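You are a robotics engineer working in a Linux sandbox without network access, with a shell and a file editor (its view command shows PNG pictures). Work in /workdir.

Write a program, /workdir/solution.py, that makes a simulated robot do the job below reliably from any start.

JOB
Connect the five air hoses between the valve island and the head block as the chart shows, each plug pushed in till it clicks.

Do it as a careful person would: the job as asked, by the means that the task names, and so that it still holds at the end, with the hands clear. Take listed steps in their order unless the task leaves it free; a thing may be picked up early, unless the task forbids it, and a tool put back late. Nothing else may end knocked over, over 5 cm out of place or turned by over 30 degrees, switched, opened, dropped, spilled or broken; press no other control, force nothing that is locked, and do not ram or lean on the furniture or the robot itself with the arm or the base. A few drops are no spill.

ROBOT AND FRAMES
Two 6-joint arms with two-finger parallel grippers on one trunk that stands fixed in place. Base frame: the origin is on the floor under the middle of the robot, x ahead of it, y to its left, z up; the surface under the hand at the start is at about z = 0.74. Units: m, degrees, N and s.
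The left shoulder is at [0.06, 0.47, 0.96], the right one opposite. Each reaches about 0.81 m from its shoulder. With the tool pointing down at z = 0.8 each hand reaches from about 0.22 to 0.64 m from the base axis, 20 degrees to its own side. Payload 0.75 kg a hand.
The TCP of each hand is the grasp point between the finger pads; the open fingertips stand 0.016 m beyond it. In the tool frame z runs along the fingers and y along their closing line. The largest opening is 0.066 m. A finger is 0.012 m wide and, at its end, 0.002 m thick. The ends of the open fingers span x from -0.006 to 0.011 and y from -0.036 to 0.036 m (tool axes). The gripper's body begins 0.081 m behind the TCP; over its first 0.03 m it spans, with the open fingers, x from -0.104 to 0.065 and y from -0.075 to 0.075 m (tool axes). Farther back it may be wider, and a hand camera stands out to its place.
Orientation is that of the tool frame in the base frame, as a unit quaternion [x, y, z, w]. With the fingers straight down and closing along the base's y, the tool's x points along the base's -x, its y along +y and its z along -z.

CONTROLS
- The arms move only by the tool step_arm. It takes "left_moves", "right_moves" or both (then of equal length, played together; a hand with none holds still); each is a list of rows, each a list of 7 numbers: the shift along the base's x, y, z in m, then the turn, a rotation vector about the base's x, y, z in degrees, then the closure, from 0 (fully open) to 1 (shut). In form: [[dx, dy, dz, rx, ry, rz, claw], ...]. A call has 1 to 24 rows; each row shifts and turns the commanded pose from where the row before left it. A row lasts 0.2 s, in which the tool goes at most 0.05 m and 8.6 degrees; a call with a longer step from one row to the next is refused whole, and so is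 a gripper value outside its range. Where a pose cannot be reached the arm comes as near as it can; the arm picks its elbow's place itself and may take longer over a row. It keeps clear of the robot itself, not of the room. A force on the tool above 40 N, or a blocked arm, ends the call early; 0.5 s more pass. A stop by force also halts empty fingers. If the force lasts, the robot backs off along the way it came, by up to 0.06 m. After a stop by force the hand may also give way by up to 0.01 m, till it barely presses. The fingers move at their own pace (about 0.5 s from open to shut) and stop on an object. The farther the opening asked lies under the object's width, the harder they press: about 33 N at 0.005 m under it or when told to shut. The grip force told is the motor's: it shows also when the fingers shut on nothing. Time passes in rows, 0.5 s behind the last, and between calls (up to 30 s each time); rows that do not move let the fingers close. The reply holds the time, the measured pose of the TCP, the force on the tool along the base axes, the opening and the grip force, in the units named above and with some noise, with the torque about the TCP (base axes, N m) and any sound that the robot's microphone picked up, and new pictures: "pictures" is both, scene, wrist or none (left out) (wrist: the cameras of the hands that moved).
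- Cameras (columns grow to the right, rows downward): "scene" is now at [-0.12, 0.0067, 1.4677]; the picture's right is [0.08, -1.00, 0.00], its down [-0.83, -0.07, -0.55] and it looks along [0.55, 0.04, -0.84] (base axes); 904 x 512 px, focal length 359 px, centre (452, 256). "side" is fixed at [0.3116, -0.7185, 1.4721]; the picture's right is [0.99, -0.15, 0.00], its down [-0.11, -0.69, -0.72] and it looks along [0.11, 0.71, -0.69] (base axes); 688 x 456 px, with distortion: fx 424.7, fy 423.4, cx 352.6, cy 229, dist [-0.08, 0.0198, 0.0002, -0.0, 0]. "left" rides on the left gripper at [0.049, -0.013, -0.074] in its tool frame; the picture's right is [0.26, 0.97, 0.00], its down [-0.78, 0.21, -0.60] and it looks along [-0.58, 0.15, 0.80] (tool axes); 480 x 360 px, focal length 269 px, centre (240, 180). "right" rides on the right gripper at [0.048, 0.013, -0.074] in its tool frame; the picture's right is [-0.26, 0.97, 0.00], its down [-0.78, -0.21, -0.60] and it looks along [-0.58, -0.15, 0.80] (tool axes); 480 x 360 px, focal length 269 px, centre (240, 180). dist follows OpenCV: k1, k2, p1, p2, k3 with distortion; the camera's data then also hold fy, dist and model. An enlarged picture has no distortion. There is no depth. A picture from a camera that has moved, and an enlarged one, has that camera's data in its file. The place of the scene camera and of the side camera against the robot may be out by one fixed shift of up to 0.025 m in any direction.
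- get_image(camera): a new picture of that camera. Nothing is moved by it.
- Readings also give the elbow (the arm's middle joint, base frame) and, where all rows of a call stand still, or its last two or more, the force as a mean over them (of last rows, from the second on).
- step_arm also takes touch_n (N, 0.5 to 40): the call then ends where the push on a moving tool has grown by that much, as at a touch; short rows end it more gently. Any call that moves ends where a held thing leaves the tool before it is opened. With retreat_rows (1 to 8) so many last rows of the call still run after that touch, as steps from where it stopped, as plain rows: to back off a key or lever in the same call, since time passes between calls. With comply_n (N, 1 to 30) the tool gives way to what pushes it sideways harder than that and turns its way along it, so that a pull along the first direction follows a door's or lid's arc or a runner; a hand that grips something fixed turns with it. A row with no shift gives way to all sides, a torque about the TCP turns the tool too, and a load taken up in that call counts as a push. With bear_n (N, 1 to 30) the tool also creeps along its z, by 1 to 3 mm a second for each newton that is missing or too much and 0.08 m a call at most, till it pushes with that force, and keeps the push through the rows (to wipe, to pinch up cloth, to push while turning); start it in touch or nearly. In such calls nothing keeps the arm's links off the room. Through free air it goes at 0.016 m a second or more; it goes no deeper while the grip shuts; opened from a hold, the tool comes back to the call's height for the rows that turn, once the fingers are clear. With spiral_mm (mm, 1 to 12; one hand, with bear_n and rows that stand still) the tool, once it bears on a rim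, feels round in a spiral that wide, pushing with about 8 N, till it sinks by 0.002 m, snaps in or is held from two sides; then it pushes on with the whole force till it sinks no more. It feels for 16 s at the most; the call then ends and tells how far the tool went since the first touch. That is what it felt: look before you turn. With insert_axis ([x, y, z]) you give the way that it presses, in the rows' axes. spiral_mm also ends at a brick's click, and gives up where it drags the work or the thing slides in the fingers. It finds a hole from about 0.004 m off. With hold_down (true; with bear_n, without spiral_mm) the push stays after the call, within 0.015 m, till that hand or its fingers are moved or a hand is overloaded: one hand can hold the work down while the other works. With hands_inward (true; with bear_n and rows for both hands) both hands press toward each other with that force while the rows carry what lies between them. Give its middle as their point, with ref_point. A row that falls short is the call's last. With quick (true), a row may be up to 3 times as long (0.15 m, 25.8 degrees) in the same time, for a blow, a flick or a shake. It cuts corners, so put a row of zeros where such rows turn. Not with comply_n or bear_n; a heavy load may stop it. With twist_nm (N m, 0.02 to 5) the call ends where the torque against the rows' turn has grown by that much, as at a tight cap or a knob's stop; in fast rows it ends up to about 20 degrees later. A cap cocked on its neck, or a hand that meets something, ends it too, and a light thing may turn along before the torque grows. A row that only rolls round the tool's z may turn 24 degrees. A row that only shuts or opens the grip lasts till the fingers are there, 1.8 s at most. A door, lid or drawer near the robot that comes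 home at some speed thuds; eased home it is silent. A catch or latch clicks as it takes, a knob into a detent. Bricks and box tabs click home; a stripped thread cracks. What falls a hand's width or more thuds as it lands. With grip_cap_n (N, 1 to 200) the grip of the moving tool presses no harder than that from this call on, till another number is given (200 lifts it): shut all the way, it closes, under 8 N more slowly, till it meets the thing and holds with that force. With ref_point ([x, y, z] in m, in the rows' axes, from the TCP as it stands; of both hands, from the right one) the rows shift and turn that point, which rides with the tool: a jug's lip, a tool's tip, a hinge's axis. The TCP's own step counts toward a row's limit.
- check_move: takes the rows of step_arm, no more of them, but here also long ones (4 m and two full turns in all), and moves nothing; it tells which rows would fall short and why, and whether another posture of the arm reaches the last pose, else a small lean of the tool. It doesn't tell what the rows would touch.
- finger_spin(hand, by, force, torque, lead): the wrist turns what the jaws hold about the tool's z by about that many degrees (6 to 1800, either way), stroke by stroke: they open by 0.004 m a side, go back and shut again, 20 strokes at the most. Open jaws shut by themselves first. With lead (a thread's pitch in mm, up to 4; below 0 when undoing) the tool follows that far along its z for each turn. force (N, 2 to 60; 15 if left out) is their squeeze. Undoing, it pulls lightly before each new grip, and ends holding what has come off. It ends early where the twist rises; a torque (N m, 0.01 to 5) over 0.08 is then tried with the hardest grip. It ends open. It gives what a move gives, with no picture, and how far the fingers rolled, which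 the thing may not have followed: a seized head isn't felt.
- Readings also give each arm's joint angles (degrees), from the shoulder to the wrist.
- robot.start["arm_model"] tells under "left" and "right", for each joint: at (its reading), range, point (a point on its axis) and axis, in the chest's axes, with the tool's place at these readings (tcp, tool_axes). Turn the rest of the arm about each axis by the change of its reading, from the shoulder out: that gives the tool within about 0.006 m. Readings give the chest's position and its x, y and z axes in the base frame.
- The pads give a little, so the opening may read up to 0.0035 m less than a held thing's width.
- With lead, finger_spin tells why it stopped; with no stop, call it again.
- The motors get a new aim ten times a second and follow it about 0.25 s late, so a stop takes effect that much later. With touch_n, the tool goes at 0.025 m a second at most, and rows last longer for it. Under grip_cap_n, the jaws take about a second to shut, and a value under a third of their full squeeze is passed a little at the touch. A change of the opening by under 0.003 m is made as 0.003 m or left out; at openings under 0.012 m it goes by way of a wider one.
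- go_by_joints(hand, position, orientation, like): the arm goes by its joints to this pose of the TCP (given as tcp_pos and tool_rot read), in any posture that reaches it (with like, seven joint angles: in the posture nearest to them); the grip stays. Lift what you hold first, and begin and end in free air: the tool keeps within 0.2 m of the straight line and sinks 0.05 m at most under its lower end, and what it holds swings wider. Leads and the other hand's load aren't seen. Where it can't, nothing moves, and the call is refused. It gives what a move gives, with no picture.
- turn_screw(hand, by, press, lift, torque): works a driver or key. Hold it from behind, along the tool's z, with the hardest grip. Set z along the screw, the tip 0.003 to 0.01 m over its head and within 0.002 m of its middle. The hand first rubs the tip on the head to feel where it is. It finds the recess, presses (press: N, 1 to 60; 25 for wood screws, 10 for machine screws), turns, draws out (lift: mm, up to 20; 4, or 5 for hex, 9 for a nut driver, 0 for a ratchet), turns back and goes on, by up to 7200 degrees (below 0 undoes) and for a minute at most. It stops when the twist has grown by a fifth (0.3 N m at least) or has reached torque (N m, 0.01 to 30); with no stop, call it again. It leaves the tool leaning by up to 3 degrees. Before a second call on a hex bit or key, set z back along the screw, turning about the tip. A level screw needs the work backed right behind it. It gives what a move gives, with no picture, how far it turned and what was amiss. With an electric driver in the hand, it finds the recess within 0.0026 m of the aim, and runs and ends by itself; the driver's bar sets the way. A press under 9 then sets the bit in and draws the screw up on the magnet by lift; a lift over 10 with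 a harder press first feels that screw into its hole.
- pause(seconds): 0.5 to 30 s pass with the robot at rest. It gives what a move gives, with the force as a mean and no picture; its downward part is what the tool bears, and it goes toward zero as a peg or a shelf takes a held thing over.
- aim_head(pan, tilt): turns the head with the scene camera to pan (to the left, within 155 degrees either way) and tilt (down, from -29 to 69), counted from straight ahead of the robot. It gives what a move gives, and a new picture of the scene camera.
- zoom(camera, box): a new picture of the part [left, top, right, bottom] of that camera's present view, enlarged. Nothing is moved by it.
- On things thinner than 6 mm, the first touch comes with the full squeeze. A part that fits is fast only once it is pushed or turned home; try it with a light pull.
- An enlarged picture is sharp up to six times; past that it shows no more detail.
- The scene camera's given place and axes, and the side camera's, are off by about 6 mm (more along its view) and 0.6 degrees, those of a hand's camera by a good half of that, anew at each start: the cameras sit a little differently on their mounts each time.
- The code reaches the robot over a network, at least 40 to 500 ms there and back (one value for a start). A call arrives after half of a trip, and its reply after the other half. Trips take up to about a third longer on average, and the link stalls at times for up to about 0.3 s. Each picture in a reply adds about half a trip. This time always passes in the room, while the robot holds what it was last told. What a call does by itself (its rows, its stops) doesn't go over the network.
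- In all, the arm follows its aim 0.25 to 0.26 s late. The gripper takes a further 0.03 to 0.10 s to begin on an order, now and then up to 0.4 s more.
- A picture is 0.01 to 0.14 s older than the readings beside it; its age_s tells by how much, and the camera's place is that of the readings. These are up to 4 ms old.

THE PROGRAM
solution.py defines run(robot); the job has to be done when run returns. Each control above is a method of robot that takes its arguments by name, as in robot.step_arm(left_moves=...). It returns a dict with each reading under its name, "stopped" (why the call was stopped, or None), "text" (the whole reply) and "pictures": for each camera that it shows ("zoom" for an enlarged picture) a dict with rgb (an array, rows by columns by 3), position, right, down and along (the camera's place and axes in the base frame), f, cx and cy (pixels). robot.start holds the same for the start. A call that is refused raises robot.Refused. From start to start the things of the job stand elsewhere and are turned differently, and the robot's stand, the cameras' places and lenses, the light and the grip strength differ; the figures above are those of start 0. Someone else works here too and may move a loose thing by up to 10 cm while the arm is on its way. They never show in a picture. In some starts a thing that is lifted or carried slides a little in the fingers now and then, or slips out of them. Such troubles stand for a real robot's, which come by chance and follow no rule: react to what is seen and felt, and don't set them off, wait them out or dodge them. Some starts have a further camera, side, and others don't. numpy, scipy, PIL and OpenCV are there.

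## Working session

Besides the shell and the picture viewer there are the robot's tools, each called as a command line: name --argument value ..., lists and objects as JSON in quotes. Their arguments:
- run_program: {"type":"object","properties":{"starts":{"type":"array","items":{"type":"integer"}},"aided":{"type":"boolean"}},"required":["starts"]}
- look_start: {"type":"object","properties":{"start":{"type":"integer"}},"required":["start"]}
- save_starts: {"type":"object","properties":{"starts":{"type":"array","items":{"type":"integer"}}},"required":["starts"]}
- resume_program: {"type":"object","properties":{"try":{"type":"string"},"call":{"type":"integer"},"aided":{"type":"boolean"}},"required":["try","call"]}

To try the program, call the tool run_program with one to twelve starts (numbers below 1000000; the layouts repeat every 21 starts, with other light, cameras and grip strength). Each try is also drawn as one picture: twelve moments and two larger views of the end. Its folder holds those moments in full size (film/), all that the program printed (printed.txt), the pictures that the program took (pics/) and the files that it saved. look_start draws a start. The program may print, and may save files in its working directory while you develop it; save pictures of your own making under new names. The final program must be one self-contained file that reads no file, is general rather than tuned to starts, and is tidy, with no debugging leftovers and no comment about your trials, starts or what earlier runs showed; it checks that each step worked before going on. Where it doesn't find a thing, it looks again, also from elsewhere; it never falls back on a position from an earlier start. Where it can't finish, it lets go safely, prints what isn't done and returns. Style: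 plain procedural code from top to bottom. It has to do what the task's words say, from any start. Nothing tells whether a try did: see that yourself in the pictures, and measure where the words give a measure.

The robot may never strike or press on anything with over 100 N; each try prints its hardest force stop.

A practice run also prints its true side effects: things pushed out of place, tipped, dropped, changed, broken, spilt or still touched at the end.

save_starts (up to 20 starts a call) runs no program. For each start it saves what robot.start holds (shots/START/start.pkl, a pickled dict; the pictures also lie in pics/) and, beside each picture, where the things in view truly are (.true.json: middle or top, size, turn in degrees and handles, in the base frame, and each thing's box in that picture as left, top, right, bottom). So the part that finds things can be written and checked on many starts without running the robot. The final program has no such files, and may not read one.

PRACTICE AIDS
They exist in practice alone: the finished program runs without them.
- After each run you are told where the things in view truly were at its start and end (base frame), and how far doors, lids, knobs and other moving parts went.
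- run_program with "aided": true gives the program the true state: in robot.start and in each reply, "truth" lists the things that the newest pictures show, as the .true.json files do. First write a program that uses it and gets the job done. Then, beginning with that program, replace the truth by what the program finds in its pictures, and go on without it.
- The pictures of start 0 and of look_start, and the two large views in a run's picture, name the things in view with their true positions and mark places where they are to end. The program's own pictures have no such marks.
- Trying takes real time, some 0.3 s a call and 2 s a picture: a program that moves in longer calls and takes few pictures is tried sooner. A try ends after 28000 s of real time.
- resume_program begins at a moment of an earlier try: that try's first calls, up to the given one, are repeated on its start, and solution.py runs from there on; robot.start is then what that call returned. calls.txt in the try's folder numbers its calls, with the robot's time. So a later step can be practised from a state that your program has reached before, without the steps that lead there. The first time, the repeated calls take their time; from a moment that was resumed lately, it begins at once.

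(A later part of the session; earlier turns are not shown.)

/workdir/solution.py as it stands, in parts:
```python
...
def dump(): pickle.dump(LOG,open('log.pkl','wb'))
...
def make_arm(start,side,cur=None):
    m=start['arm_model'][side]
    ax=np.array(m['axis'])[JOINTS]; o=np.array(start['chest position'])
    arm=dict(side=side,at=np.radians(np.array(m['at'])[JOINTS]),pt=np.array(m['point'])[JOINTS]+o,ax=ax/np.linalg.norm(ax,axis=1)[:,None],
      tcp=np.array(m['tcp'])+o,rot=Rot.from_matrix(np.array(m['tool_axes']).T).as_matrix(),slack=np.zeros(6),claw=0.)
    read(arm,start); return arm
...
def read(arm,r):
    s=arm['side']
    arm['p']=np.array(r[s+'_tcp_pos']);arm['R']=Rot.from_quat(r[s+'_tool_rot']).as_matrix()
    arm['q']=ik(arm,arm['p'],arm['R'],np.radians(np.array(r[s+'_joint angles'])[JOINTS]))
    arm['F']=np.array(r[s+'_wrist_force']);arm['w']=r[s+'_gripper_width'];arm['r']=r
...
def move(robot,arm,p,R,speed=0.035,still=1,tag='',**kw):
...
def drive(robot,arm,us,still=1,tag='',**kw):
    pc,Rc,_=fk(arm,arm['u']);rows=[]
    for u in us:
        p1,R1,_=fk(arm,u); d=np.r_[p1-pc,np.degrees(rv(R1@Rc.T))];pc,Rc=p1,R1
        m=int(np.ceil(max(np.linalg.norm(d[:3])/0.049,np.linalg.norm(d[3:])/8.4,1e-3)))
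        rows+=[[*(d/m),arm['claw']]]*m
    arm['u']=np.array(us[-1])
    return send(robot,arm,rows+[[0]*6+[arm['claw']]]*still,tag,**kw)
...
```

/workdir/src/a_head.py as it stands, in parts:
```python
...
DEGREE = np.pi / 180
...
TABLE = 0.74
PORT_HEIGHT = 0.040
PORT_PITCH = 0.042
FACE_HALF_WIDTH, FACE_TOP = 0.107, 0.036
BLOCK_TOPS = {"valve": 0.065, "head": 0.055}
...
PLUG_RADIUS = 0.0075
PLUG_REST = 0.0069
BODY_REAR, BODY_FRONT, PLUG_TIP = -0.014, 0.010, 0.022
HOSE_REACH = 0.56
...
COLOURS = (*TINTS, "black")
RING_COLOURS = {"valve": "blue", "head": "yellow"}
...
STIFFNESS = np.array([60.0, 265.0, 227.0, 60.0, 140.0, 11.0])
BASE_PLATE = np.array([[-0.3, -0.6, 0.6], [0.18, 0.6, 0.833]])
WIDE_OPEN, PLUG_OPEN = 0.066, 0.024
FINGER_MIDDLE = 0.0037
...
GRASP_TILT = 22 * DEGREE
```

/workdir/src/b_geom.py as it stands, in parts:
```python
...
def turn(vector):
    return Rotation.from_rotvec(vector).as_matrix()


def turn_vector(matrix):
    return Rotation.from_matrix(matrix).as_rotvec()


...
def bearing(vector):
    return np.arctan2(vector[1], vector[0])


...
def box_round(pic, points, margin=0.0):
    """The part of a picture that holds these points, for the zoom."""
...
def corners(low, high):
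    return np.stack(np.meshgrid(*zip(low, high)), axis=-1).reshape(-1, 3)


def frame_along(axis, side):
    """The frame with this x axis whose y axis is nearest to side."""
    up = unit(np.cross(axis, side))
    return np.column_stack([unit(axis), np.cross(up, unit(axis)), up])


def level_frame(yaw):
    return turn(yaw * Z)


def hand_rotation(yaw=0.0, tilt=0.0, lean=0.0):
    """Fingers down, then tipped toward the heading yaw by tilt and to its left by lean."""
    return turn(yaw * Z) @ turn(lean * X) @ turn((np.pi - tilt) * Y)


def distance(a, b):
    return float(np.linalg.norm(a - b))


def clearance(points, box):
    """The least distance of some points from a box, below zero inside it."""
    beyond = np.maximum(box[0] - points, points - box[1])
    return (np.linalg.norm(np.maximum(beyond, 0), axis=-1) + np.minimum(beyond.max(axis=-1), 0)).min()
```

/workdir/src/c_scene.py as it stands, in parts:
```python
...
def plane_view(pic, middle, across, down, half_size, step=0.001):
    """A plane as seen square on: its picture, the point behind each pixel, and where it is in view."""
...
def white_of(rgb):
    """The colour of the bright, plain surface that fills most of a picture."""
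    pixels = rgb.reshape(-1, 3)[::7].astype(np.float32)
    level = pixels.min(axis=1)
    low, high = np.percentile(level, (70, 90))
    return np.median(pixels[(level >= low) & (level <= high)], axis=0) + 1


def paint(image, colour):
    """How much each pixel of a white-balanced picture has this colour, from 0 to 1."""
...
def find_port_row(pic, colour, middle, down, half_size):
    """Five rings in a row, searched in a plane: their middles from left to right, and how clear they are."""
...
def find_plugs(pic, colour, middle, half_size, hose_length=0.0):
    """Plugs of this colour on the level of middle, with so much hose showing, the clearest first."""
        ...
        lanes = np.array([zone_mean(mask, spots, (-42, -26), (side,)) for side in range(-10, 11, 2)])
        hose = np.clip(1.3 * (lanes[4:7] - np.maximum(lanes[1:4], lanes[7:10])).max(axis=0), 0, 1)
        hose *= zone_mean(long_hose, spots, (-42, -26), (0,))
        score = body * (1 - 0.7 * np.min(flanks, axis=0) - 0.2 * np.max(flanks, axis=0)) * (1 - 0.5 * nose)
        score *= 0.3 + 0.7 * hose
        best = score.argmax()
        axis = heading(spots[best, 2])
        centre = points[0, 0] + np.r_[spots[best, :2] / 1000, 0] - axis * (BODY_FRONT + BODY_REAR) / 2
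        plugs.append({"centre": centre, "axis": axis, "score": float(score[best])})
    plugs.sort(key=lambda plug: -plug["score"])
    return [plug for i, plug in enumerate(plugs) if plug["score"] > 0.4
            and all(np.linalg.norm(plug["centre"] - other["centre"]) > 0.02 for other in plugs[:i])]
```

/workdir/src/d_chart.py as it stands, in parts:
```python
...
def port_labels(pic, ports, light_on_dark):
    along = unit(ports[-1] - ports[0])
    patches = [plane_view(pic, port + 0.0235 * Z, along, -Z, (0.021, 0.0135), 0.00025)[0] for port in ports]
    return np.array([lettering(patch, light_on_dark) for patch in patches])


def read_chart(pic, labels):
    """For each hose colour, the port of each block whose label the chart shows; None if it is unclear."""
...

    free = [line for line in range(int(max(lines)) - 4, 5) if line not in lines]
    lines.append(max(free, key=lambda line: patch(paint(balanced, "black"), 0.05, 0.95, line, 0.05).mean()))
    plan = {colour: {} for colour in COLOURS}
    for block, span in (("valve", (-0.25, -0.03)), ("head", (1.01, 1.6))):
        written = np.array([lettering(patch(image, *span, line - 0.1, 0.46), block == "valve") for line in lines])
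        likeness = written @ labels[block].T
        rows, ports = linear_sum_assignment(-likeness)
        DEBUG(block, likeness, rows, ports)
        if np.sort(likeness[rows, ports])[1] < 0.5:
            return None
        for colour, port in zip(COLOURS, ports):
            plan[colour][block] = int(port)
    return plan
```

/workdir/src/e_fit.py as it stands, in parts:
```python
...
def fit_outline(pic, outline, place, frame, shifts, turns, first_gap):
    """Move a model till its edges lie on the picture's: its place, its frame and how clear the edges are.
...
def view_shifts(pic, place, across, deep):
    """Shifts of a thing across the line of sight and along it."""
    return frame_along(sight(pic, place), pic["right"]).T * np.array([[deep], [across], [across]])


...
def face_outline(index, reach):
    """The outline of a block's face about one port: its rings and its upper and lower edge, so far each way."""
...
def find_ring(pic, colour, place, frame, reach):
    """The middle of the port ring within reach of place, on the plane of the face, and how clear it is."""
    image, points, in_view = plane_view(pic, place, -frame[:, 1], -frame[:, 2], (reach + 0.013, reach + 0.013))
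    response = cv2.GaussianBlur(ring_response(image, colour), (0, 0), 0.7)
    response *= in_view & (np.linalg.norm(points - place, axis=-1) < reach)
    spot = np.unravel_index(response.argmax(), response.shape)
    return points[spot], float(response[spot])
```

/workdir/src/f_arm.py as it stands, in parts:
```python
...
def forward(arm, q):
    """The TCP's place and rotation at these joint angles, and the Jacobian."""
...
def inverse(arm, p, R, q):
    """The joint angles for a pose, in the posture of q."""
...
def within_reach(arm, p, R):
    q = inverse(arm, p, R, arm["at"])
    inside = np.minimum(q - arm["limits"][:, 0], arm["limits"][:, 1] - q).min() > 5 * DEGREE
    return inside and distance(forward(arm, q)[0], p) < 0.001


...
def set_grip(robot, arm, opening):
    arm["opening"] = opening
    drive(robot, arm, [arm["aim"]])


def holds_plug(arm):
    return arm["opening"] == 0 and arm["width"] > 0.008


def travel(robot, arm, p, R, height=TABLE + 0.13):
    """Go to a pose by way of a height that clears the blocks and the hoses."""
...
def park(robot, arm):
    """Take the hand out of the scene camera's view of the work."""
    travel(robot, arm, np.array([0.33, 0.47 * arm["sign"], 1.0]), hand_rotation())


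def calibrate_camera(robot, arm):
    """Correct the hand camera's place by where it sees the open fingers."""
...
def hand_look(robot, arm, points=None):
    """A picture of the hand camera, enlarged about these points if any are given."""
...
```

```bash
cd /workdir; cat > src/g_site.py <<'E'


# ---------------------------------------------------------------- surveying the work

def scene_look(robot, site, low, high):
    """An enlarged scene picture of this part of the room."""
    pic = robot.zoom(camera="scene", box=box_round(site["view"], corners(low, high)))["pictures"]["zoom"]
    return {**pic, "position": pic["position"] + site["scene_shift"]}


def survey_scene(robot, site):
    """Find both rows of ports and read the chart; the chart's plan, or None."""
    for pan, tilt in ((0, 50), (0, 42), (8, 46), (-8, 46)):
        site["view"] = robot.aim_head(pan=pan, tilt=tilt)["pictures"]["scene"]
        pic = scene_look(robot, site, (0.48, -0.34, TABLE), (0.62, 0.34, TABLE + 0.08))
        middle = np.array([0.55, 0.0, TABLE + PORT_HEIGHT])
        rows = {block: find_port_row(pic, colour, middle, X, (0.36, 0.08)) for block, colour in RING_COLOURS.items()}
        if min(score for _, score in rows.values()) < 0.2:
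            continue
        site["rows"] = {block: row for block, (row, _) in rows.items()}
        labels = {block: port_labels(pic, row, block == "valve") for block, row in site["rows"].items()}
        middle = np.mean(list(site["rows"].values()), axis=(0, 1))
        plan = read_chart(scene_look(robot, site, middle + (0.08, -0.29, -0.04), middle + (0.21, 0.29, 0.27)), labels)
        if plan:
            site["view"] = robot.aim_head(pan=0, tilt=55)["pictures"]["scene"]
            return plan
    return None


def find_face(robot, arm, colour, middle, frame):
    """Where the middle of a row of ports is for this arm, and how its hand is turned against its readings."""
    for back, tilt in ((0.08, 20), (0.10, 24), (0.06, 14)):
        travel(robot, arm, middle + frame @ (-back, 0, 0.147), frame @ hand_rotation(tilt=tilt * DEGREE))
        pic = hand_look(robot, arm)
        row, clear = find_port_row(pic, colour, middle, -Z, (0.16, 0.07))
        if clear < 0.2:
            continue
        place = pic["position"] + (row.mean(axis=0) - pic["position"]) * 4 * PORT_PITCH / distance(row[0], row[-1])
        place, seen, score = fit_outline(pic, face_outline(2, FACE_HALF_WIDTH), place, frame_along(np.cross(row[0] - row[-1], Z), row[0] - row[-1]),
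                                         view_shifts(pic, place, 0.001, 0.005), np.diag([2, 4, 4]) * DEGREE, 0.002)
        DEBUG("say", "face", arm["side"], round(clear, 2), round(score, 2), place, np.degrees(turn_vector(frame @ seen.T)))
        if score > 0.5:
            return arm["p"] + frame @ seen.T @ (place - arm["p"]), seen
    return None


def as_seen(arm, port):
    """Where the hand camera, by the arm's readings, will see a port."""
    return arm["p"] + port["seen"] @ port["frame"].T @ (port["place"] - arm["p"])


def set_port(arm, port, place, seen):
    port["seen"] = seen
    port["place"] = arm["p"] + port["frame"] @ seen.T @ (place - arm["p"])


def survey_block(robot, arm, site, block):
    """Measure each port of a block from the pose in which the hand will bring its plug.

    A port's frame is its true one; seen is that frame as it appears by the arm's readings, which are askew.
    """
    row = site["rows"][block]
    frame = frame_along(np.cross(row[0] - row[-1], Z), Y)
    face = find_face(robot, arm, RING_COLOURS[block], row.mean(axis=0), frame)
    if face is None:
        return None
    place, seen = face[0] + 2 * PORT_PITCH * frame[:, 1], face[1]
    ports = []
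    for index in range(5):
        port = {"place": place, "frame": frame, "seen": seen, "colour": RING_COLOURS[block]}
        for back in (0.065, 0.055, 0.075):
            pose = place + frame @ (-back, 0, 0.02), port["seen"] @ hand_rotation(tilt=GRASP_TILT)
            travel(robot, arm, *pose, height=pose[0][2])
            pic = hand_look(robot, arm, as_seen(arm, port) + corners((0, -0.05, -0.045), (0, 0.05, 0.04)))
            ring, clear = find_ring(pic, port["colour"], as_seen(arm, port), port["seen"], 0.018)
            ring, seen, score = fit_outline(pic, face_outline(index, 0.045), ring, port["seen"],
                                            view_shifts(pic, ring, 0.0007, 0.005), 2 * DEGREE * np.eye(3), 0.001)
            DEBUG("say", "port", index, round(clear, 2), round(score, 2), (ring - as_seen(arm, port)) * 1000, np.degrees(turn_vector(frame @ seen.T)))
            if clear > 0.05 and score > 0.5:
                set_port(arm, port, ring, seen)
                break
        else:
            return None
        ports.append(port)
        place = port["place"] - PORT_PITCH * frame[:, 1]
    middle = np.mean([port["place"] for port in ports], axis=0)
    arm["table"] = middle[2] - PORT_HEIGHT
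    box = np.array([[0.0, -FACE_HALF_WIDTH, -0.1], [0.1, FACE_HALF_WIDTH, BLOCK_TOPS[block]]])
    return {"ports": ports, "middle": middle, "frame": frame, "box": box}


def block_clearance(site, points):
    return min(clearance((points - block["middle"]) @ block["frame"], block["box"]) for block in site["blocks"].values())


def loose_plugs(robot, site, colour, anchor=None):
    """The loose plugs of a hose that the scene camera sees, from left to right; anchor is its connected end."""
    site["table_pic"] = scene_look(robot, site, (0.19, -0.48, TABLE), (0.58, 0.45, TABLE))
    return sort_out(site, find_plugs(site["table_pic"], colour, TABLE_MIDDLE, TABLE_HALF_SIZE, 0.09), anchor)


def sort_out(site, plugs, anchor):
    """Of some finds, the one or two that can be the loose ends of one hose."""
    plugs = [plug for plug in plugs if block_clearance(site, plug["centre"][None]) > 0
             and all(distance(plug["centre"], place) > 0.02 for place in site["false_finds"])]
    if anchor is not None:
        return [plug for plug in plugs if distance(plug["centre"], anchor) < HOSE_REACH][:1]
    sets = [[plug] for plug in plugs]
    sets += [pair for pair in itertools.combinations(plugs, 2) if distance(pair[0]["centre"], pair[1]["centre"]) < HOSE_REACH]
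    best = max(sets, key=lambda ends: sum(plug["score"] - 0.4 for plug in ends), default=[])
    return sorted(best, key=lambda plug: -plug["centre"][1])


def search_by_hand(robot, arms, site, colour, anchor):
    """Look for a plug with the hand cameras, first under the base plate's edge, which the scene camera can't see."""
    for x, y, tilt in ((0.28, 0.2, -22), (0.28, 0.36, -22), (0.28, 0.06, -22), (0.42, 0.33, -10), (0.42, 0.12, -10)):
        for arm in arms.values():
            station = np.array([x, y * arm["sign"], TABLE + 0.17])
            if anchor is not None and (station[1] - anchor[1]) * (site["blocks"]["valve"]["middle"][1] + site["blocks"]["head"]["middle"][1] - 2 * anchor[1]) < 0:
                continue
            set_grip(robot, arm, WIDE_OPEN)
            travel(robot, arm, station, hand_rotation(tilt=tilt * DEGREE))
            middle = np.r_[station[:2], arm["table"] + PLUG_REST]
            plugs = sort_out(site, find_plugs(hand_look(robot, arm), colour, middle, (0.14, 0.2), 0.04), anchor)
            park(robot, arm)
            if plugs:
                return plugs
    return []


def free_spot(site, colour, near):
    """A place on the table near this one that is clear of the blocks, the base plate and the other hoses."""
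    image, points, _ = plane_view(site["table_pic"], TABLE_MIDDLE, X, Y, TABLE_HALF_SIZE, 0.002)
    balanced = image / white_of(site["table_pic"]["rgb"])
    clutter = np.max([paint(balanced, other) for other in COLOURS if other != colour], axis=0).astype(np.float32)
    valve, head = (site["blocks"][block]["middle"] for block in RING_COLOURS)
    allowed = (points[..., 0] > 0.30) & (points[..., 0] < min(valve[0], head[0]) - 0.08)
    allowed &= (points[..., 1] < valve[1] + 0.14) & (points[..., 1] > head[1] - 0.18)
    cost = 1.5 * cv2.GaussianBlur(clutter, (0, 0), 6) + np.linalg.norm(points[..., :2] - near[:2], axis=-1) + ~allowed
    return points[np.unravel_index(cost.argmin(), cost.shape)]
E
cat > src/h_pick.py <<'E'


# ---------------------------------------------------------------- picking a plug up

def gripper_hull():
    """Points on the outside of the gripper as it stands open round a plug, in the tool's frame."""
    levels = np.array([(0.016, -0.001, 0.009, 0.015), (-0.008, -0.008, 0.015, 0.022), (-0.027, -0.014, 0.025, 0.033),
                       (-0.045, -0.020, 0.035, 0.045), (-0.081, -0.035, 0.035, 0.075), (-0.11, -0.035, 0.035, 0.075)])
    body = [(x, y, z) for z, front, rear, half in levels for x in (front, rear) for y in np.linspace(-half, half, 5)]
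    return np.vstack([body, corners((0.05, -0.025, -0.09), (0.07, 0.025, -0.062)), corners((-0.104, -0.03, -0.11), (-0.07, 0.03, -0.081))])


def grasp_pose(plug, grasp, back=0.0):
    """The TCP's pose for a grasp (twist, tilt, lean) with the fingertips just on the table, or so far back from it."""
    relative = hand_rotation(*grasp)
    tips = corners((-0.0048, -0.0095, 0), (0.0048, 0.0095, 0))
    beyond = (PLUG_REST + (tips @ relative[2]).min()) / -relative[2, 2]
    pinch = np.array([FINGER_MIDDLE, 0.0, 0.016 - beyond + back])
    R = plug["frame"] @ relative
    return plug["centre"] - 0.001 * plug["frame"][:, 0] - R @ pinch, R


def grasp_room(site, plug, grasp):
    """How much room the gripper has to spare at a grasp, from the blocks and the robot's base plate."""
    p, R = grasp_pose(plug, grasp)
    hull = p + gripper_hull() @ R.T
    return min(block_clearance(site, hull) - 0.004, clearance(hull, BASE_PLATE) - 0.010)


def fit_for_port(grasp):
    twist, tilt, lean = grasp
    return abs(twist) < np.pi / 2 and tilt == GRASP_TILT and abs(lean) < 13 * DEGREE


def choose_grasp(arm, site, plug):
    """The plainest grasp that the arm can reach and that has room."""
    twists = np.radians([0, 10, -10, 20, -20, 180, 168, -168])
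    leans = np.radians([0, 6, -6, 12, -12, 18, -18, 24, -24, 32, -32])
    options = []
    for grasp in itertools.product(twists, (GRASP_TILT, 10 * DEGREE, 0.0), leans):
        twist, tilt, lean = grasp
        cost = abs(np.sin(twist)) / 0.15 + abs(lean) / 0.15 + 2 * (np.cos(twist) < 0)
        cost += 0 if fit_for_port(grasp) else 4 + 2 * tilt
        options.append((cost - 1000 * min(grasp_room(site, plug, grasp), 0), grasp))
    for _, grasp in sorted(options):
        p, R = grasp_pose(plug, grasp)
        if abs(bearing(-R[:, 0])) < 150 * DEGREE and within_reach(arm, p, R):
            return grasp
    return None


def fit_lying_plug(pic, plug, across, deep):
    turns = plug["frame"].T * np.array([[3], [3], [5]]) * DEGREE
    centre, frame, score = fit_outline(pic, plug_outline, plug["centre"], plug["frame"],
                                       view_shifts(pic, plug["centre"], across, deep), turns, across)
    DEBUG("say", " lying", round(score, 2), centre, (centre - plug["centre"]) * 1000, np.degrees(turn_vector(frame @ level_frame(bearing(frame[:, 0])).T)))
    return {"centre": centre, "frame": frame, "score": score} if score > 0.6 else None


def spot_plug(robot, arm, colour, plug, reach):
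    """The plug of this colour that the hand camera sees nearest to where one is expected, or None."""
    pic = hand_look(robot, arm)
    finds = find_plugs(pic, colour, plug["centre"], (reach + 0.05, reach + 0.05))
    finds = [find for find in finds if distance(find["centre"], plug["centre"]) < reach]
    if not finds:
        return None
    find = max(finds, key=lambda find: find["score"] - 3 * distance(find["centre"], plug["centre"]))
    return fit_lying_plug(pic, find, 0.0015, 0.008)


def close_in(robot, arm, site, colour, plug):
    """Bring the open fingers down round a plug, looking again on the way; the plug and the grasp, or None."""
    set_grip(robot, arm, PLUG_OPEN)
    for _ in range(3):
        grasp = choose_grasp(arm, site, plug)
        DEBUG("say", "grasp", arm["side"], colour, plug["centre"], round(np.degrees(bearing(plug["frame"][:, 0]))), grasp and np.degrees(grasp), grasp and grasp_room(site, plug, grasp))
        if grasp is None:
            return None
        expected, room = plug, grasp_room(site, plug, grasp)
        travel(robot, arm, *grasp_pose(plug, grasp, 0.10))
        plug = spot_plug(robot, arm, colour, plug, 0.12)
        if plug is None:
            site["false_finds"].append(expected["centre"])
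            return None
        if distance(plug["centre"], expected["centre"]) > 0.04 or plug["frame"][:, 0] @ expected["frame"][:, 0] < 0.95:
            continue
        move(robot, arm, *grasp_pose(plug, grasp, 0.045))
        plug = spot_plug(robot, arm, colour, plug, 0.02)
        if plug is None:
            return None
        if grasp_room(site, plug, grasp) < min(room, 0) - 0.005 and choose_grasp(arm, site, plug) != grasp:
            continue
        move(robot, arm, *grasp_pose(plug, grasp, 0.018), pace=0.01)
        plug = fit_lying_plug(hand_look(robot, arm, plug["centre"] + corners([-0.02] * 3, [0.02] * 3)), plug, 0.0025, 0.003)
        if plug is None:
            return None
        move(robot, arm, *grasp_pose(plug, grasp, 0.007), pace=0.005)
        move(robot, arm, *grasp_pose(plug, grasp, -0.0005), pace=0.004, free=False)
        arm["table"] = plug["centre"][2] - PLUG_REST
        return plug, grasp
    return None


def fit_held_plug(arm, pic, held, slip):
    """The held plug's middle and frame in the tool's frame, or None; it may have slid by slip and turned."""
    R = arm["R"]
    centre, frame, score = fit_outline(pic, plug_outline, arm["p"] + R @ held["centre"], R @ held["frame"],
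                                       R.T * np.array([[slip], [0.0005], [slip]]),
                                       R.T * np.array([[1.5], [3000 * slip], [1.5]]) * DEGREE, slip)
    held = {"centre": (centre - arm["p"]) @ R, "frame": frame_along(frame[:, 0] @ R, Y)}
    DEBUG("say", " held", round(score, 2), held["centre"] * 1000, np.degrees([held_tilt(held), held["frame"][1, 0]]), arm["width"])
    return held if score > 0.6 else None


def held_tilt(held):
    return np.arcsin(held["frame"][2, 0])


def well_held(arm, held):
    """Whether the plug alone is between the fingers, deep enough and at an angle fit for its port."""
    along = (FINGER_MIDDLE - held["centre"][0]) / held["frame"][0, 0]
    depth = held["centre"][2] + along * held["frame"][2, 0]
    return arm["width"] < 0.0140 and 13 * DEGREE < held_tilt(held) < 36 * DEGREE and -0.009 < along < 0.003 and depth < 0.0145


def pick_up(robot, arm, site, colour, plug):
    """Take a plug and lift it; how it is held if that is fit for its port, else it is laid down in the open."""
    found = close_in(robot, arm, site, colour, plug)
    if found is None:
        return None
    plug, grasp = found
    set_grip(robot, arm, 0.0)
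    frame = hand_rotation(0, *grasp[1:]).T
    held = {"centre": (plug["centre"] - arm["p"]) @ arm["R"] * (1, 0, 1), "frame": frame_along(frame[:, 0] * np.sign(np.cos(grasp[0])), Y)}
    DEBUG("say", " closed", arm["width"], held["centre"] * 1000)
    move(robot, arm, arm["p"] + 0.05 * Z, arm["R"], pace=0.015)
    if holds_plug(arm) and fit_for_port(grasp):
        measured = fit_held_plug(arm, hand_look(robot, arm, held_corners(arm, held)), held, 0.002)
        if measured and well_held(arm, measured):
            return measured
    lay_down(robot, arm, site, colour, held)
    return None


def held_corners(arm, held):
    box = corners((-0.024, -0.012, -0.011), (0.024, 0.012, 0.011))
    return arm["p"] + (held["centre"] + box @ held["frame"].T) @ arm["R"].T


def lay_down(robot, arm, site, colour, held):
    """Lay whatever plug is in the hand level on a free spot, pointing outward, and let go."""
    if holds_plug(arm):
        flip = np.sign(-held["frame"][0, 0])
        tilt = np.clip(flip * held_tilt(held), 0, 35 * DEGREE)
        yaw = flip * arm["sign"] * 80 * DEGREE
        above = free_spot(site, colour, arm["p"]) * (1, 1, 0) + (arm["table"] + 0.05) * Z
        DEBUG("say", " lay down", above)
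        if abs(yaw - bearing(-arm["R"][:, 0])) > 150 * DEGREE:
            travel(robot, arm, above + 0.08 * Z, hand_rotation(0, tilt))
        travel(robot, arm, above, hand_rotation(yaw, tilt))
        lowest = max(0.017, (hand_rotation(0, tilt) @ -held["centre"])[2] + PLUG_RADIUS)
        move(robot, arm, above - (0.048 - lowest) * Z, hand_rotation(yaw, tilt), pace=0.008, free=False)
    set_grip(robot, arm, PLUG_OPEN)
E
cat > src/i_insert.py <<'E'


# ---------------------------------------------------------------- pushing a plug home

def tip_offset(port, held):
    """From the TCP to the plug's tip, when the plug is square to its port."""
    return port["frame"] @ (held["centre"] @ held["frame"] + PLUG_TIP * X)


def port_pose(port, held, gap, offset=np.zeros(3)):
    """The TCP's pose with the plug square to its port and its tip so far before it."""
    return port["place"] + port["frame"] @ (offset - gap * X) - tip_offset(port, held), port["seen"] @ held["frame"].T


def tip_in_port(arm, port, held):
    """The place of the plug's tip in its port's frame."""
    tip = arm["R"] @ (held["centre"] + PLUG_TIP * held["frame"][:, 0])
    return (arm["p"] + tip - as_seen(arm, port)) @ port["seen"]


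def measure_at_port(robot, arm, port, held, slip):
    """Measure the held plug and its port's ring in one picture; how the plug is held, or None."""
    ring = as_seen(arm, port)
    pic = hand_look(robot, arm, np.vstack([held_corners(arm, held), ring + corners((0, -0.014, -0.014), (0, 0.014, 0.014))]))
    found, clear = find_ring(pic, port["colour"], ring, port["seen"], 0.006)
    found = found if clear > 0.03 else ring
    found, _, score = fit_outline(pic, ring_outline, found, port["seen"], view_shifts(pic, found, 0.0008, 0.002), np.zeros((1, 3)), 0.0008)
    DEBUG("say", " ring", round(clear, 2), round(score, 2), (found - ring) * 1000)
    if score > 0.8:
        set_port(arm, port, found, port["seen"])
    return fit_held_plug(arm, pic, held, slip)


def line_up(robot, arm, port, held):
    """Bring the plug square and close before its port; how it is held, or None if that is no longer fit."""
    slip = 0.002
    for _ in range(4):
        if tip_in_port(arm, port, held)[0] > -0.035:
            move(robot, arm, *port_pose(port, held, 0.042), pace=0.015)
        for gap in (0.028, 0.016):
            move(robot, arm, *port_pose(port, held, gap), pace=0.005)
            measured = measure_at_port(robot, arm, port, held, slip) if holds_plug(arm) else None
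            if measured is None or not well_held(arm, measured):
                return None
            held, slip = measured, 0.001
        askew = np.linalg.norm(turn_vector(port_pose(port, held, 0)[1] @ arm["R"].T))
        DEBUG("say", " lined", tip_in_port(arm, port, held) * 1000, np.degrees(askew))
        if np.linalg.norm(tip_in_port(arm, port, held)[1:]) < 0.003 and askew < 3 * DEGREE:
            return held
    return None


def press(robot, arm, port, held, offset, lead, force):
    """Push the plug along its port's axis with about this force, through the joints' springiness; True at the click."""
    q = inverse(arm, *port_pose(port, held, -tip_in_port(arm, port, held)[0] - 0.001 * np.sign(force), offset), arm["q"])
    push = force * port["frame"][:, 0]
    torques = forward(arm, q)[2].T @ np.r_[push, np.cross(tip_offset(port, held), push)]
    aim = q + lead + torques / STIFFNESS
    reply = drive(robot, arm, [(arm["aim"] + aim) / 2, aim])
    DEBUG("press", force, tip_in_port(arm, port, held) * 1000, reply)
    return "snap" in reply["text"] or "click" in reply["text"]


def push_home(robot, arm, port, held, offset):
    """Lead the lined-up plug into its port and push harder and harder; True if it clicked."""
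    for gap in (0.010, 0.005, 0.002, -0.001):
        move(robot, arm, *port_pose(port, held, gap, offset), pace=0.003, free=gap > 0)
        DEBUG("say", " step", tip_in_port(arm, port, held) * 1000)
    lead = arm["sag"] + arm["slack"]
    for force in (2, 4, 7, 10, 13, 16, 19, 22, 25, 28):
        if press(robot, arm, port, held, offset, lead, force):
            press(robot, arm, port, held, offset, arm["sag"], 0)
            return True
        if not holds_plug(arm) or force >= 7 and tip_in_port(arm, port, held)[0] < 0.003:
            break
    press(robot, arm, port, held, offset, arm["sag"], 0)
    return False


def plug_in(robot, arm, site, colour, port, held):
    """Carry the held plug to its port, push it home and let go; False if it had to be laid down again."""
    travel(robot, arm, *port_pose(port, held, 0.05))
    for offset in 0.0012 * np.array([0 * Z, 0 * Z, Z, -Z, Y, -Y]):
        lined_up = line_up(robot, arm, port, held) if holds_plug(arm) else None
        if lined_up is None:
            break
        held = lined_up
        if push_home(robot, arm, port, held, offset):
            set_grip(robot, arm, PLUG_OPEN)
            move(robot, arm, arm["p"] - 0.04 * arm["R"][:, 2], arm["R"], pace=0.012)
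            return True
        move(robot, arm, *port_pose(port, held, 0.015, offset), pace=0.005, free=False)
    move(robot, arm, *port_pose(port, held, 0.05), pace=0.015)
    lay_down(robot, arm, site, colour, held)
    return False
E
cat > src/j_run.py <<'E'


# ---------------------------------------------------------------- the job

def next_end(site, plugs, ports):
    """Which loose plug goes to which of the hose's free ports next: the one that drags the other least."""
    if len(ports) == 1:
        return plugs[0], next(iter(ports))
    if len(plugs) == 1:
        between = np.mean([block["middle"] for block in site["blocks"].values()], axis=0)
        return plugs[0], "valve" if plugs[0]["centre"][1] > between[1] else "head"
    if distance(ports["valve"]["place"], plugs[1]["centre"]) < distance(ports["head"]["place"], plugs[0]["centre"]):
        return plugs[0], "valve"
    return plugs[1], "head"


def connect_hose(robot, arms, site, colour, ports):
    """Plug both ends of a hose in; the ports that are still free are left in ports."""
    anchor = None
    site["false_finds"] = []
    for _ in range(12):
        plugs = loose_plugs(robot, site, colour, anchor) or search_by_hand(robot, arms, site, colour, anchor)
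        if not plugs:
            site["false_finds"] = []
            continue
        plug, block = next_end(site, plugs, ports)
        arm = arms[block]
        held = pick_up(robot, arm, site, colour, plug)
        if held and plug_in(robot, arm, site, colour, ports[block], held):
            anchor = ports.pop(block)["place"]
            DEBUG("done", colour, block)
        park(robot, arm)
        if not ports:
            return


def run(robot):
    arms = {"valve": make_arm(robot.start, "left"), "head": make_arm(robot.start, "right")}
    site = {"scene_shift": np.zeros(3), "false_finds": [], "blocks": {}}
    for arm in arms.values():
        calibrate_camera(robot, arm)
        park(robot, arm)

    plan = survey_scene(robot, site)
    DEBUG("say", plan)
    if plan is None:
        print("Not done: the chart and the ports could not be read; no hose is connected.")
        return
    for block, arm in arms.items():
        site["blocks"][block] = survey_block(robot, arm, site, block)
        park(robot, arm)
        if site["blocks"][block] is None:
            print(f"Not done: the ports of the {block} block could not be measured; no hose is connected.")
            return
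    site["scene_shift"] = np.mean([site["blocks"][block]["middle"] - row.mean(axis=0) for block, row in site["rows"].items()], axis=0) * (1, 1, 0)
    DEBUG("say", "shift", site["scene_shift"])

    pic = scene_look(robot, site, (0.19, -0.48, TABLE), (0.58, 0.45, TABLE))
    nearness = {colour: max((plug["centre"][0] for plug in sort_out(site, find_plugs(pic, colour, TABLE_MIDDLE, TABLE_HALF_SIZE, 0.09), None)), default=0.0)
                for colour in COLOURS}
    undone = []
    for colour in sorted(COLOURS, key=nearness.get, reverse=True):
        ports = {block: site["blocks"][block]["ports"][index] for block, index in plan[colour].items()}
        connect_hose(robot, arms, site, colour, ports)
        undone += [f"the {colour} hose at the {block} block" for block in ports]
    print("Not connected: " + ", ".join(undone) + "." if undone else "All five hoses are connected.")
E
python3 - <<'E'
import re
s=open('/workdir/src/a_head.py').read()
s=s.replace("PORT_HEIGHT = 0.040\n","TABLE_MIDDLE, TABLE_HALF_SIZE = np.array([0.39, 0.0, 0.7469]), (0.22, 0.52)\nPORT_HEIGHT = 0.040\n")
open('/workdir/src/a_head.py','w').write(s)
s=open('/workdir/src/c_scene.py').read()
s=s.replace('plugs.append({"centre": centre, "axis": axis, "score": float(score[best])})','plugs.append({"centre": centre, "frame": level_frame(spots[best, 2]), "score": float(score[best])})')
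open('/workdir/src/c_scene.py','w').write(s)
s=open('/workdir/src/d_chart.py').read()
s=s.replace('        DEBUG(block, likeness, rows, ports)\n','')
open('/workdir/src/d_chart.py','w').write(s)
E
cat > devtail.py <<'E'


# ================= development harness
import pickle, time, traceback
np.set_printoptions(precision=3, suppress=True, linewidth=220)
LOG, EVENTS, STATE = [], [], {"t": 0, "done": 0}
OUT = open("trace.txt", "w")
class Quit(Exception): pass
def note(*a, loud=False):
    line = "%4d %6.1f " % (len(LOG) - 1, STATE["t"]) + " ".join(str(x) for x in a)
    OUT.write(line + "\n"); OUT.flush()
    if loud: print(line)
def held_truth(reply):
    return ""
def DEBUG(kind, *a, **k):
    if kind == "say": note(*a, loud=a[0] in ("STOP",) and LOUD)
    elif kind == "press":
        r = a[2]; note("  press", a[0], a[1], [l for l in r["text"].split("\n") if l.startswith("heard")] or "")
    elif kind == "done":
        STATE["done"] += 1; note("DONE", *a)
        if STATE["done"] >= MAX_ENDS: raise Quit()
    elif kind == "fit":
        pic = k.pop("pic"); place, frame = k["start"]; st = k["step"]
        place, frame = place + st[:3], turn(st[3:]) @ frame
        o = k.pop("outline"); e, w = o((pic["position"] - place) @ frame)
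        EVENTS.append(dict(k, kind="fit", name=o.__name__, n=len(LOG) - 1, cam={x: v for x, v in pic.items() if x != "rgb"}, edges=place + e @ frame.T, end=(place, frame)))
    else: EVENTS.append(dict(k, kind=kind, n=len(LOG) - 1))
class Proxy:
    def __init__(s, robot): s.robot = robot; s.start = robot.start; s.Refused = robot.Refused; s.keep("start", {}, robot.start)
    def keep(s, name, kw, r):
        d = {k: v for k, v in r.items() if k != "pictures"}
        d["pics"] = {c: {**p, "rgb": None, "jpg": cv2.imencode(".png", p["rgb"], [cv2.IMWRITE_PNG_COMPRESSION, 1])[1]} for c, p in r.get("pictures", {}).items()}
        d["n"] = len(LOG); d["call"] = (name, kw); LOG.append(d); STATE["t"] = r.get("t", STATE["t"])
        if "truth" in r and name in ("zoom", "get_image") and kw.get("camera") != "scene":
            T = [t for t in r["truth"] if t["name"].endswith("plug") and t["centre"][2] > 0.765]
            if T: note("   truth", *["%s %s yaw %s tilt %s" % (t["name"][:-5], t["centre"], t["yaw"], t["tilt"]) for t in T][:3])
        if STATE["t"] > MAX_T: raise Quit()
    def __getattr__(s, name):
        def f(**kw):
            r = getattr(s.robot, name)(**kw); s.keep(name, kw, r); return r
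        return f
job = run
def run(robot):
    t0 = time.time()
    try: job(Proxy(robot))
    except Quit: print("quit")
    except Exception: note(traceback.format_exc(), loud=True)
    finally:
        print("ends", STATE["done"], "t", STATE["t"], "real", round(time.time() - t0), "cpu", round(time.process_time()))
        pickle.dump((LOG, EVENTS), open("log.pkl", "wb"))
E
cat > build.py <<'E'
import sys,glob,re
src=''.join(open(f).read() for f in sorted(glob.glob('/workdir/src/*.py')))
if sys.argv[1]=='final':
    out=''.join(l for l in src.splitlines(True) if not l.strip().startswith('DEBUG('))
else:
    opt=dict(MAX_ENDS=99,MAX_T=1800,LOUD=0);opt.update(a.split('=') for a in sys.argv[2:])
    out=src+open('/workdir/devtail.py').read()+''.join(f'{k} = {v}\n' for k,v in opt.items())
open('/workdir/solution.py','w').write(out)
compile(out,'solution.py','exec')
E
python3 build.py dev MAX_ENDS=2 MAX_T=300; python3 -m pyflakes solution.py 2>&1 | head; grep -l dist shots/*/pics/*.json | grep -v side | head -3
```

```text
python3.13: No module named pyflakes
```

run_program --starts '[0,33,34]' --aided true

```text
start 0: the program ran to its end; ended at 301 s after 168 calls; force stops 2, the hardest at 40 N; side effects: ah blue b is still touched; picture: runs/011_start0/film.png
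truly, at the start (base frame, m): red hose middle [0.395, -0.145, 0.743]; red plug middle [0.379, 0.11, 0.747], turned -4.0 degrees; red plug middle [0.428, -0.4, 0.747], turned 9.0 degrees; blue hose middle [0.485, 0.017, 0.743]; blue plug middle [0.542, 0.267, 0.747], turned -13.0 degrees; blue plug middle [0.43, -0.234, 0.747], turned -18.0 degrees; yellow hose middle [0.243, 0.028, 0.743]; yellow plug middle [0.246, 0.285, 0.747], turned -1.0 degrees; yellow plug middle [0.239, -0.228, 0.747], turned -1.0 degrees; green hose middle [0.431, -0.064, 0.743]; green plug middle [0.384, 0.189, 0.747], turned 8.0 degrees; green plug middle [0.488, -0.314, 0.747], turned 13.0 degrees; black hose middle [0.334, 0.021, 0.743]; black plug middle [0.372, 0.275, 0.747], turned -16.0 degrees; black plug middle [0.298, -0.233, 0.747], turned -9.0 degrees
truly, at the end (base frame, m): red hose middle [0.395, -0.145, 0.743]; red plug middle [0.377, 0.111, 0.747], turned -2.0 degrees; red plug middle [0.428, -0.4, 0.747], turned 9.0 degrees; blue hose middle [0.412, 0.077, 0.747]; blue plug middle [0.55, 0.265, 0.747], turned -47.0 degrees; blue plug middle [0.468, -0.064, 0.761], turned 117.0 degrees; yellow hose middle [0.243, 0.028, 0.743]; yellow plug middle [0.246, 0.285, 0.747], turned -1.0 degrees; yellow plug middle [0.239, -0.228, 0.747], turned -1.0 degrees; green hose middle [0.424, -0.064, 0.743]; green plug middle [0.384, 0.189, 0.747], turned 8.0 degrees; green plug middle [0.488, -0.312, 0.747], turned 16.0 degrees; black hose middle [0.329, 0.022, 0.743]; black plug middle [0.373, 0.275, 0.747], turned -14.0 degrees; black plug middle [0.298, -0.233, 0.747], turned -9.0 degrees; splitter cube middle [0.505, -0.39, 0.752], turned -90.0 degrees
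quit
ends 0 t 301.3 real 530 cpu 35

start 33: the program ran to its end; ended at 53 s after 31 calls; force stops 0; side effects: none; picture: runs/011_start33/film.png
truly, at the start (base frame, m): red hose middle [0.374, -0.125, 0.744]; red plug middle [0.303, 0.119, 0.747], turned 26.0 degrees; red plug middle [0.41, -0.38, 0.747], turned 7.0 degrees; blue hose middle [0.502, 0.021, 0.743]; blue plug middle [0.518, 0.277, 0.747], turned -3.0 degrees; blue plug middle [0.489, -0.236, 0.747], turned -3.0 degrees; yellow hose middle [0.243, -0.1, 0.743]; yellow plug middle [0.264, 0.156, 0.747], turned -5.0 degrees; yellow plug middle [0.221, -0.356, 0.747], turned -5.0 degrees; green hose middle [0.474, -0.041, 0.743]; green plug middle [0.47, 0.216, 0.747], turned 1.0 degrees; green plug middle [0.478, -0.298, 0.747], turned 1.0 degrees; black hose middle [0.338, -0.024, 0.743]; black plug middle [0.357, 0.233, 0.747], turned -4.0 degrees; black plug middle [0.314, -0.279, 0.747], turned -5.0 degrees; splitter cube middle [0.505, -0.39, 0.752], turned -90.0 degrees
truly, at the end (base frame, m): red hose middle [0.374, -0.125, 0.744]; red plug middle [0.303, 0.119, 0.747], turned 26.0 degrees; red plug middle [0.41, -0.38, 0.747], turned 7.0 degrees; blue hose middle [0.502, 0.021, 0.743]; blue plug middle [0.518, 0.277, 0.747], turned -3.0 degrees; blue plug middle [0.489, -0.236, 0.747], turned -3.0 degrees; yellow hose middle [0.243, -0.1, 0.743]; yellow plug middle [0.264, 0.156, 0.747], turned -5.0 degrees; yellow plug middle [0.221, -0.356, 0.747], turned -5.0 degrees; green hose middle [0.474, -0.041, 0.743]; green plug middle [0.47, 0.216, 0.747], turned 1.0 degrees; green plug middle [0.478, -0.298, 0.747], turned 1.0 degrees; black hose middle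 [0.338, -0.024, 0.743]; black plug middle [0.357, 0.233, 0.747], turned -4.0 degrees; black plug middle [0.314, -0.279, 0.747], turned -5.0 degrees; cube seat middle [0.505, -0.465, 0.753], turned -90.0 degrees
Not done: the ports of the head block could not be measured; no hose is connected.
ends 0 t 52.6 real 75 cpu 13

start 34: the program ran to its end; ended at 301 s after 205 calls; force stops 0; side effects: ah blue a is still touched; picture: runs/011_start34/film.png
truly, at the start (base frame, m): red hose middle [0.342, -0.003, 0.743]; red plug middle [0.338, 0.253, 0.747], turned 1.0 degrees; red plug middle [0.343, -0.261, 0.747], turned 1.0 degrees; blue hose middle [0.501, -0.016, 0.743]; blue plug middle [0.531, 0.239, 0.747], turned -6.0 degrees; blue plug middle [0.474, -0.272, 0.747], turned -6.0 degrees; yellow hose middle [0.221, 0.023, 0.743]; yellow plug middle [0.221, 0.28, 0.747], turned 0.0 degrees; yellow plug middle [0.222, -0.234, 0.747], turned 0.0 degrees; green hose middle [0.445, -0.127, 0.743]; green plug middle [0.45, 0.13, 0.747], turned -1.0 degrees; green plug middle [0.439, -0.384, 0.747], turned -1.0 degrees; black hose middle [0.422, -0.022, 0.743]; black plug middle [0.43, 0.235, 0.747], turned -2.0 degrees; black plug middle [0.41, -0.279, 0.747], turned -2.0 degrees; splitter cube middle [0.505, -0.39, 0.752], turned -90.0 degrees
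truly, at the end (base frame, m): red hose middle [0.337, -0.004, 0.743]; red plug middle [0.338, 0.254, 0.747], turned 0.0 degrees; red plug middle [0.343, -0.261, 0.747], turned 1.0 degrees; blue hose middle [0.318, 0.032, 0.751]; blue plug middle [0.489, 0.136, 0.775], turned -92.0 degrees; blue plug middle [0.379, -0.122, 0.747], turned -105.0 degrees; yellow hose middle [0.221, 0.023, 0.743]; yellow plug middle [0.221, 0.28, 0.747], turned 0.0 degrees; yellow plug middle [0.222, -0.234, 0.747], turned 0.0 degrees; green hose middle [0.443, -0.127, 0.743]; green plug middle [0.45, 0.131, 0.747], turned -2.0 degrees; green plug middle [0.439, -0.384, 0.747], turned -1.0 degrees; black hose middle [0.422, -0.022, 0.743]; black plug middle [0.43, 0.235, 0.747], turned -2.0 degrees; black plug middle [0.41, -0.279, 0.747], turned -2.0 degrees; cube seat middle [0.505, -0.465, 0.753], turned -90.0 degrees
quit
ends 0 t 301.3 real 539 cpu 45
```

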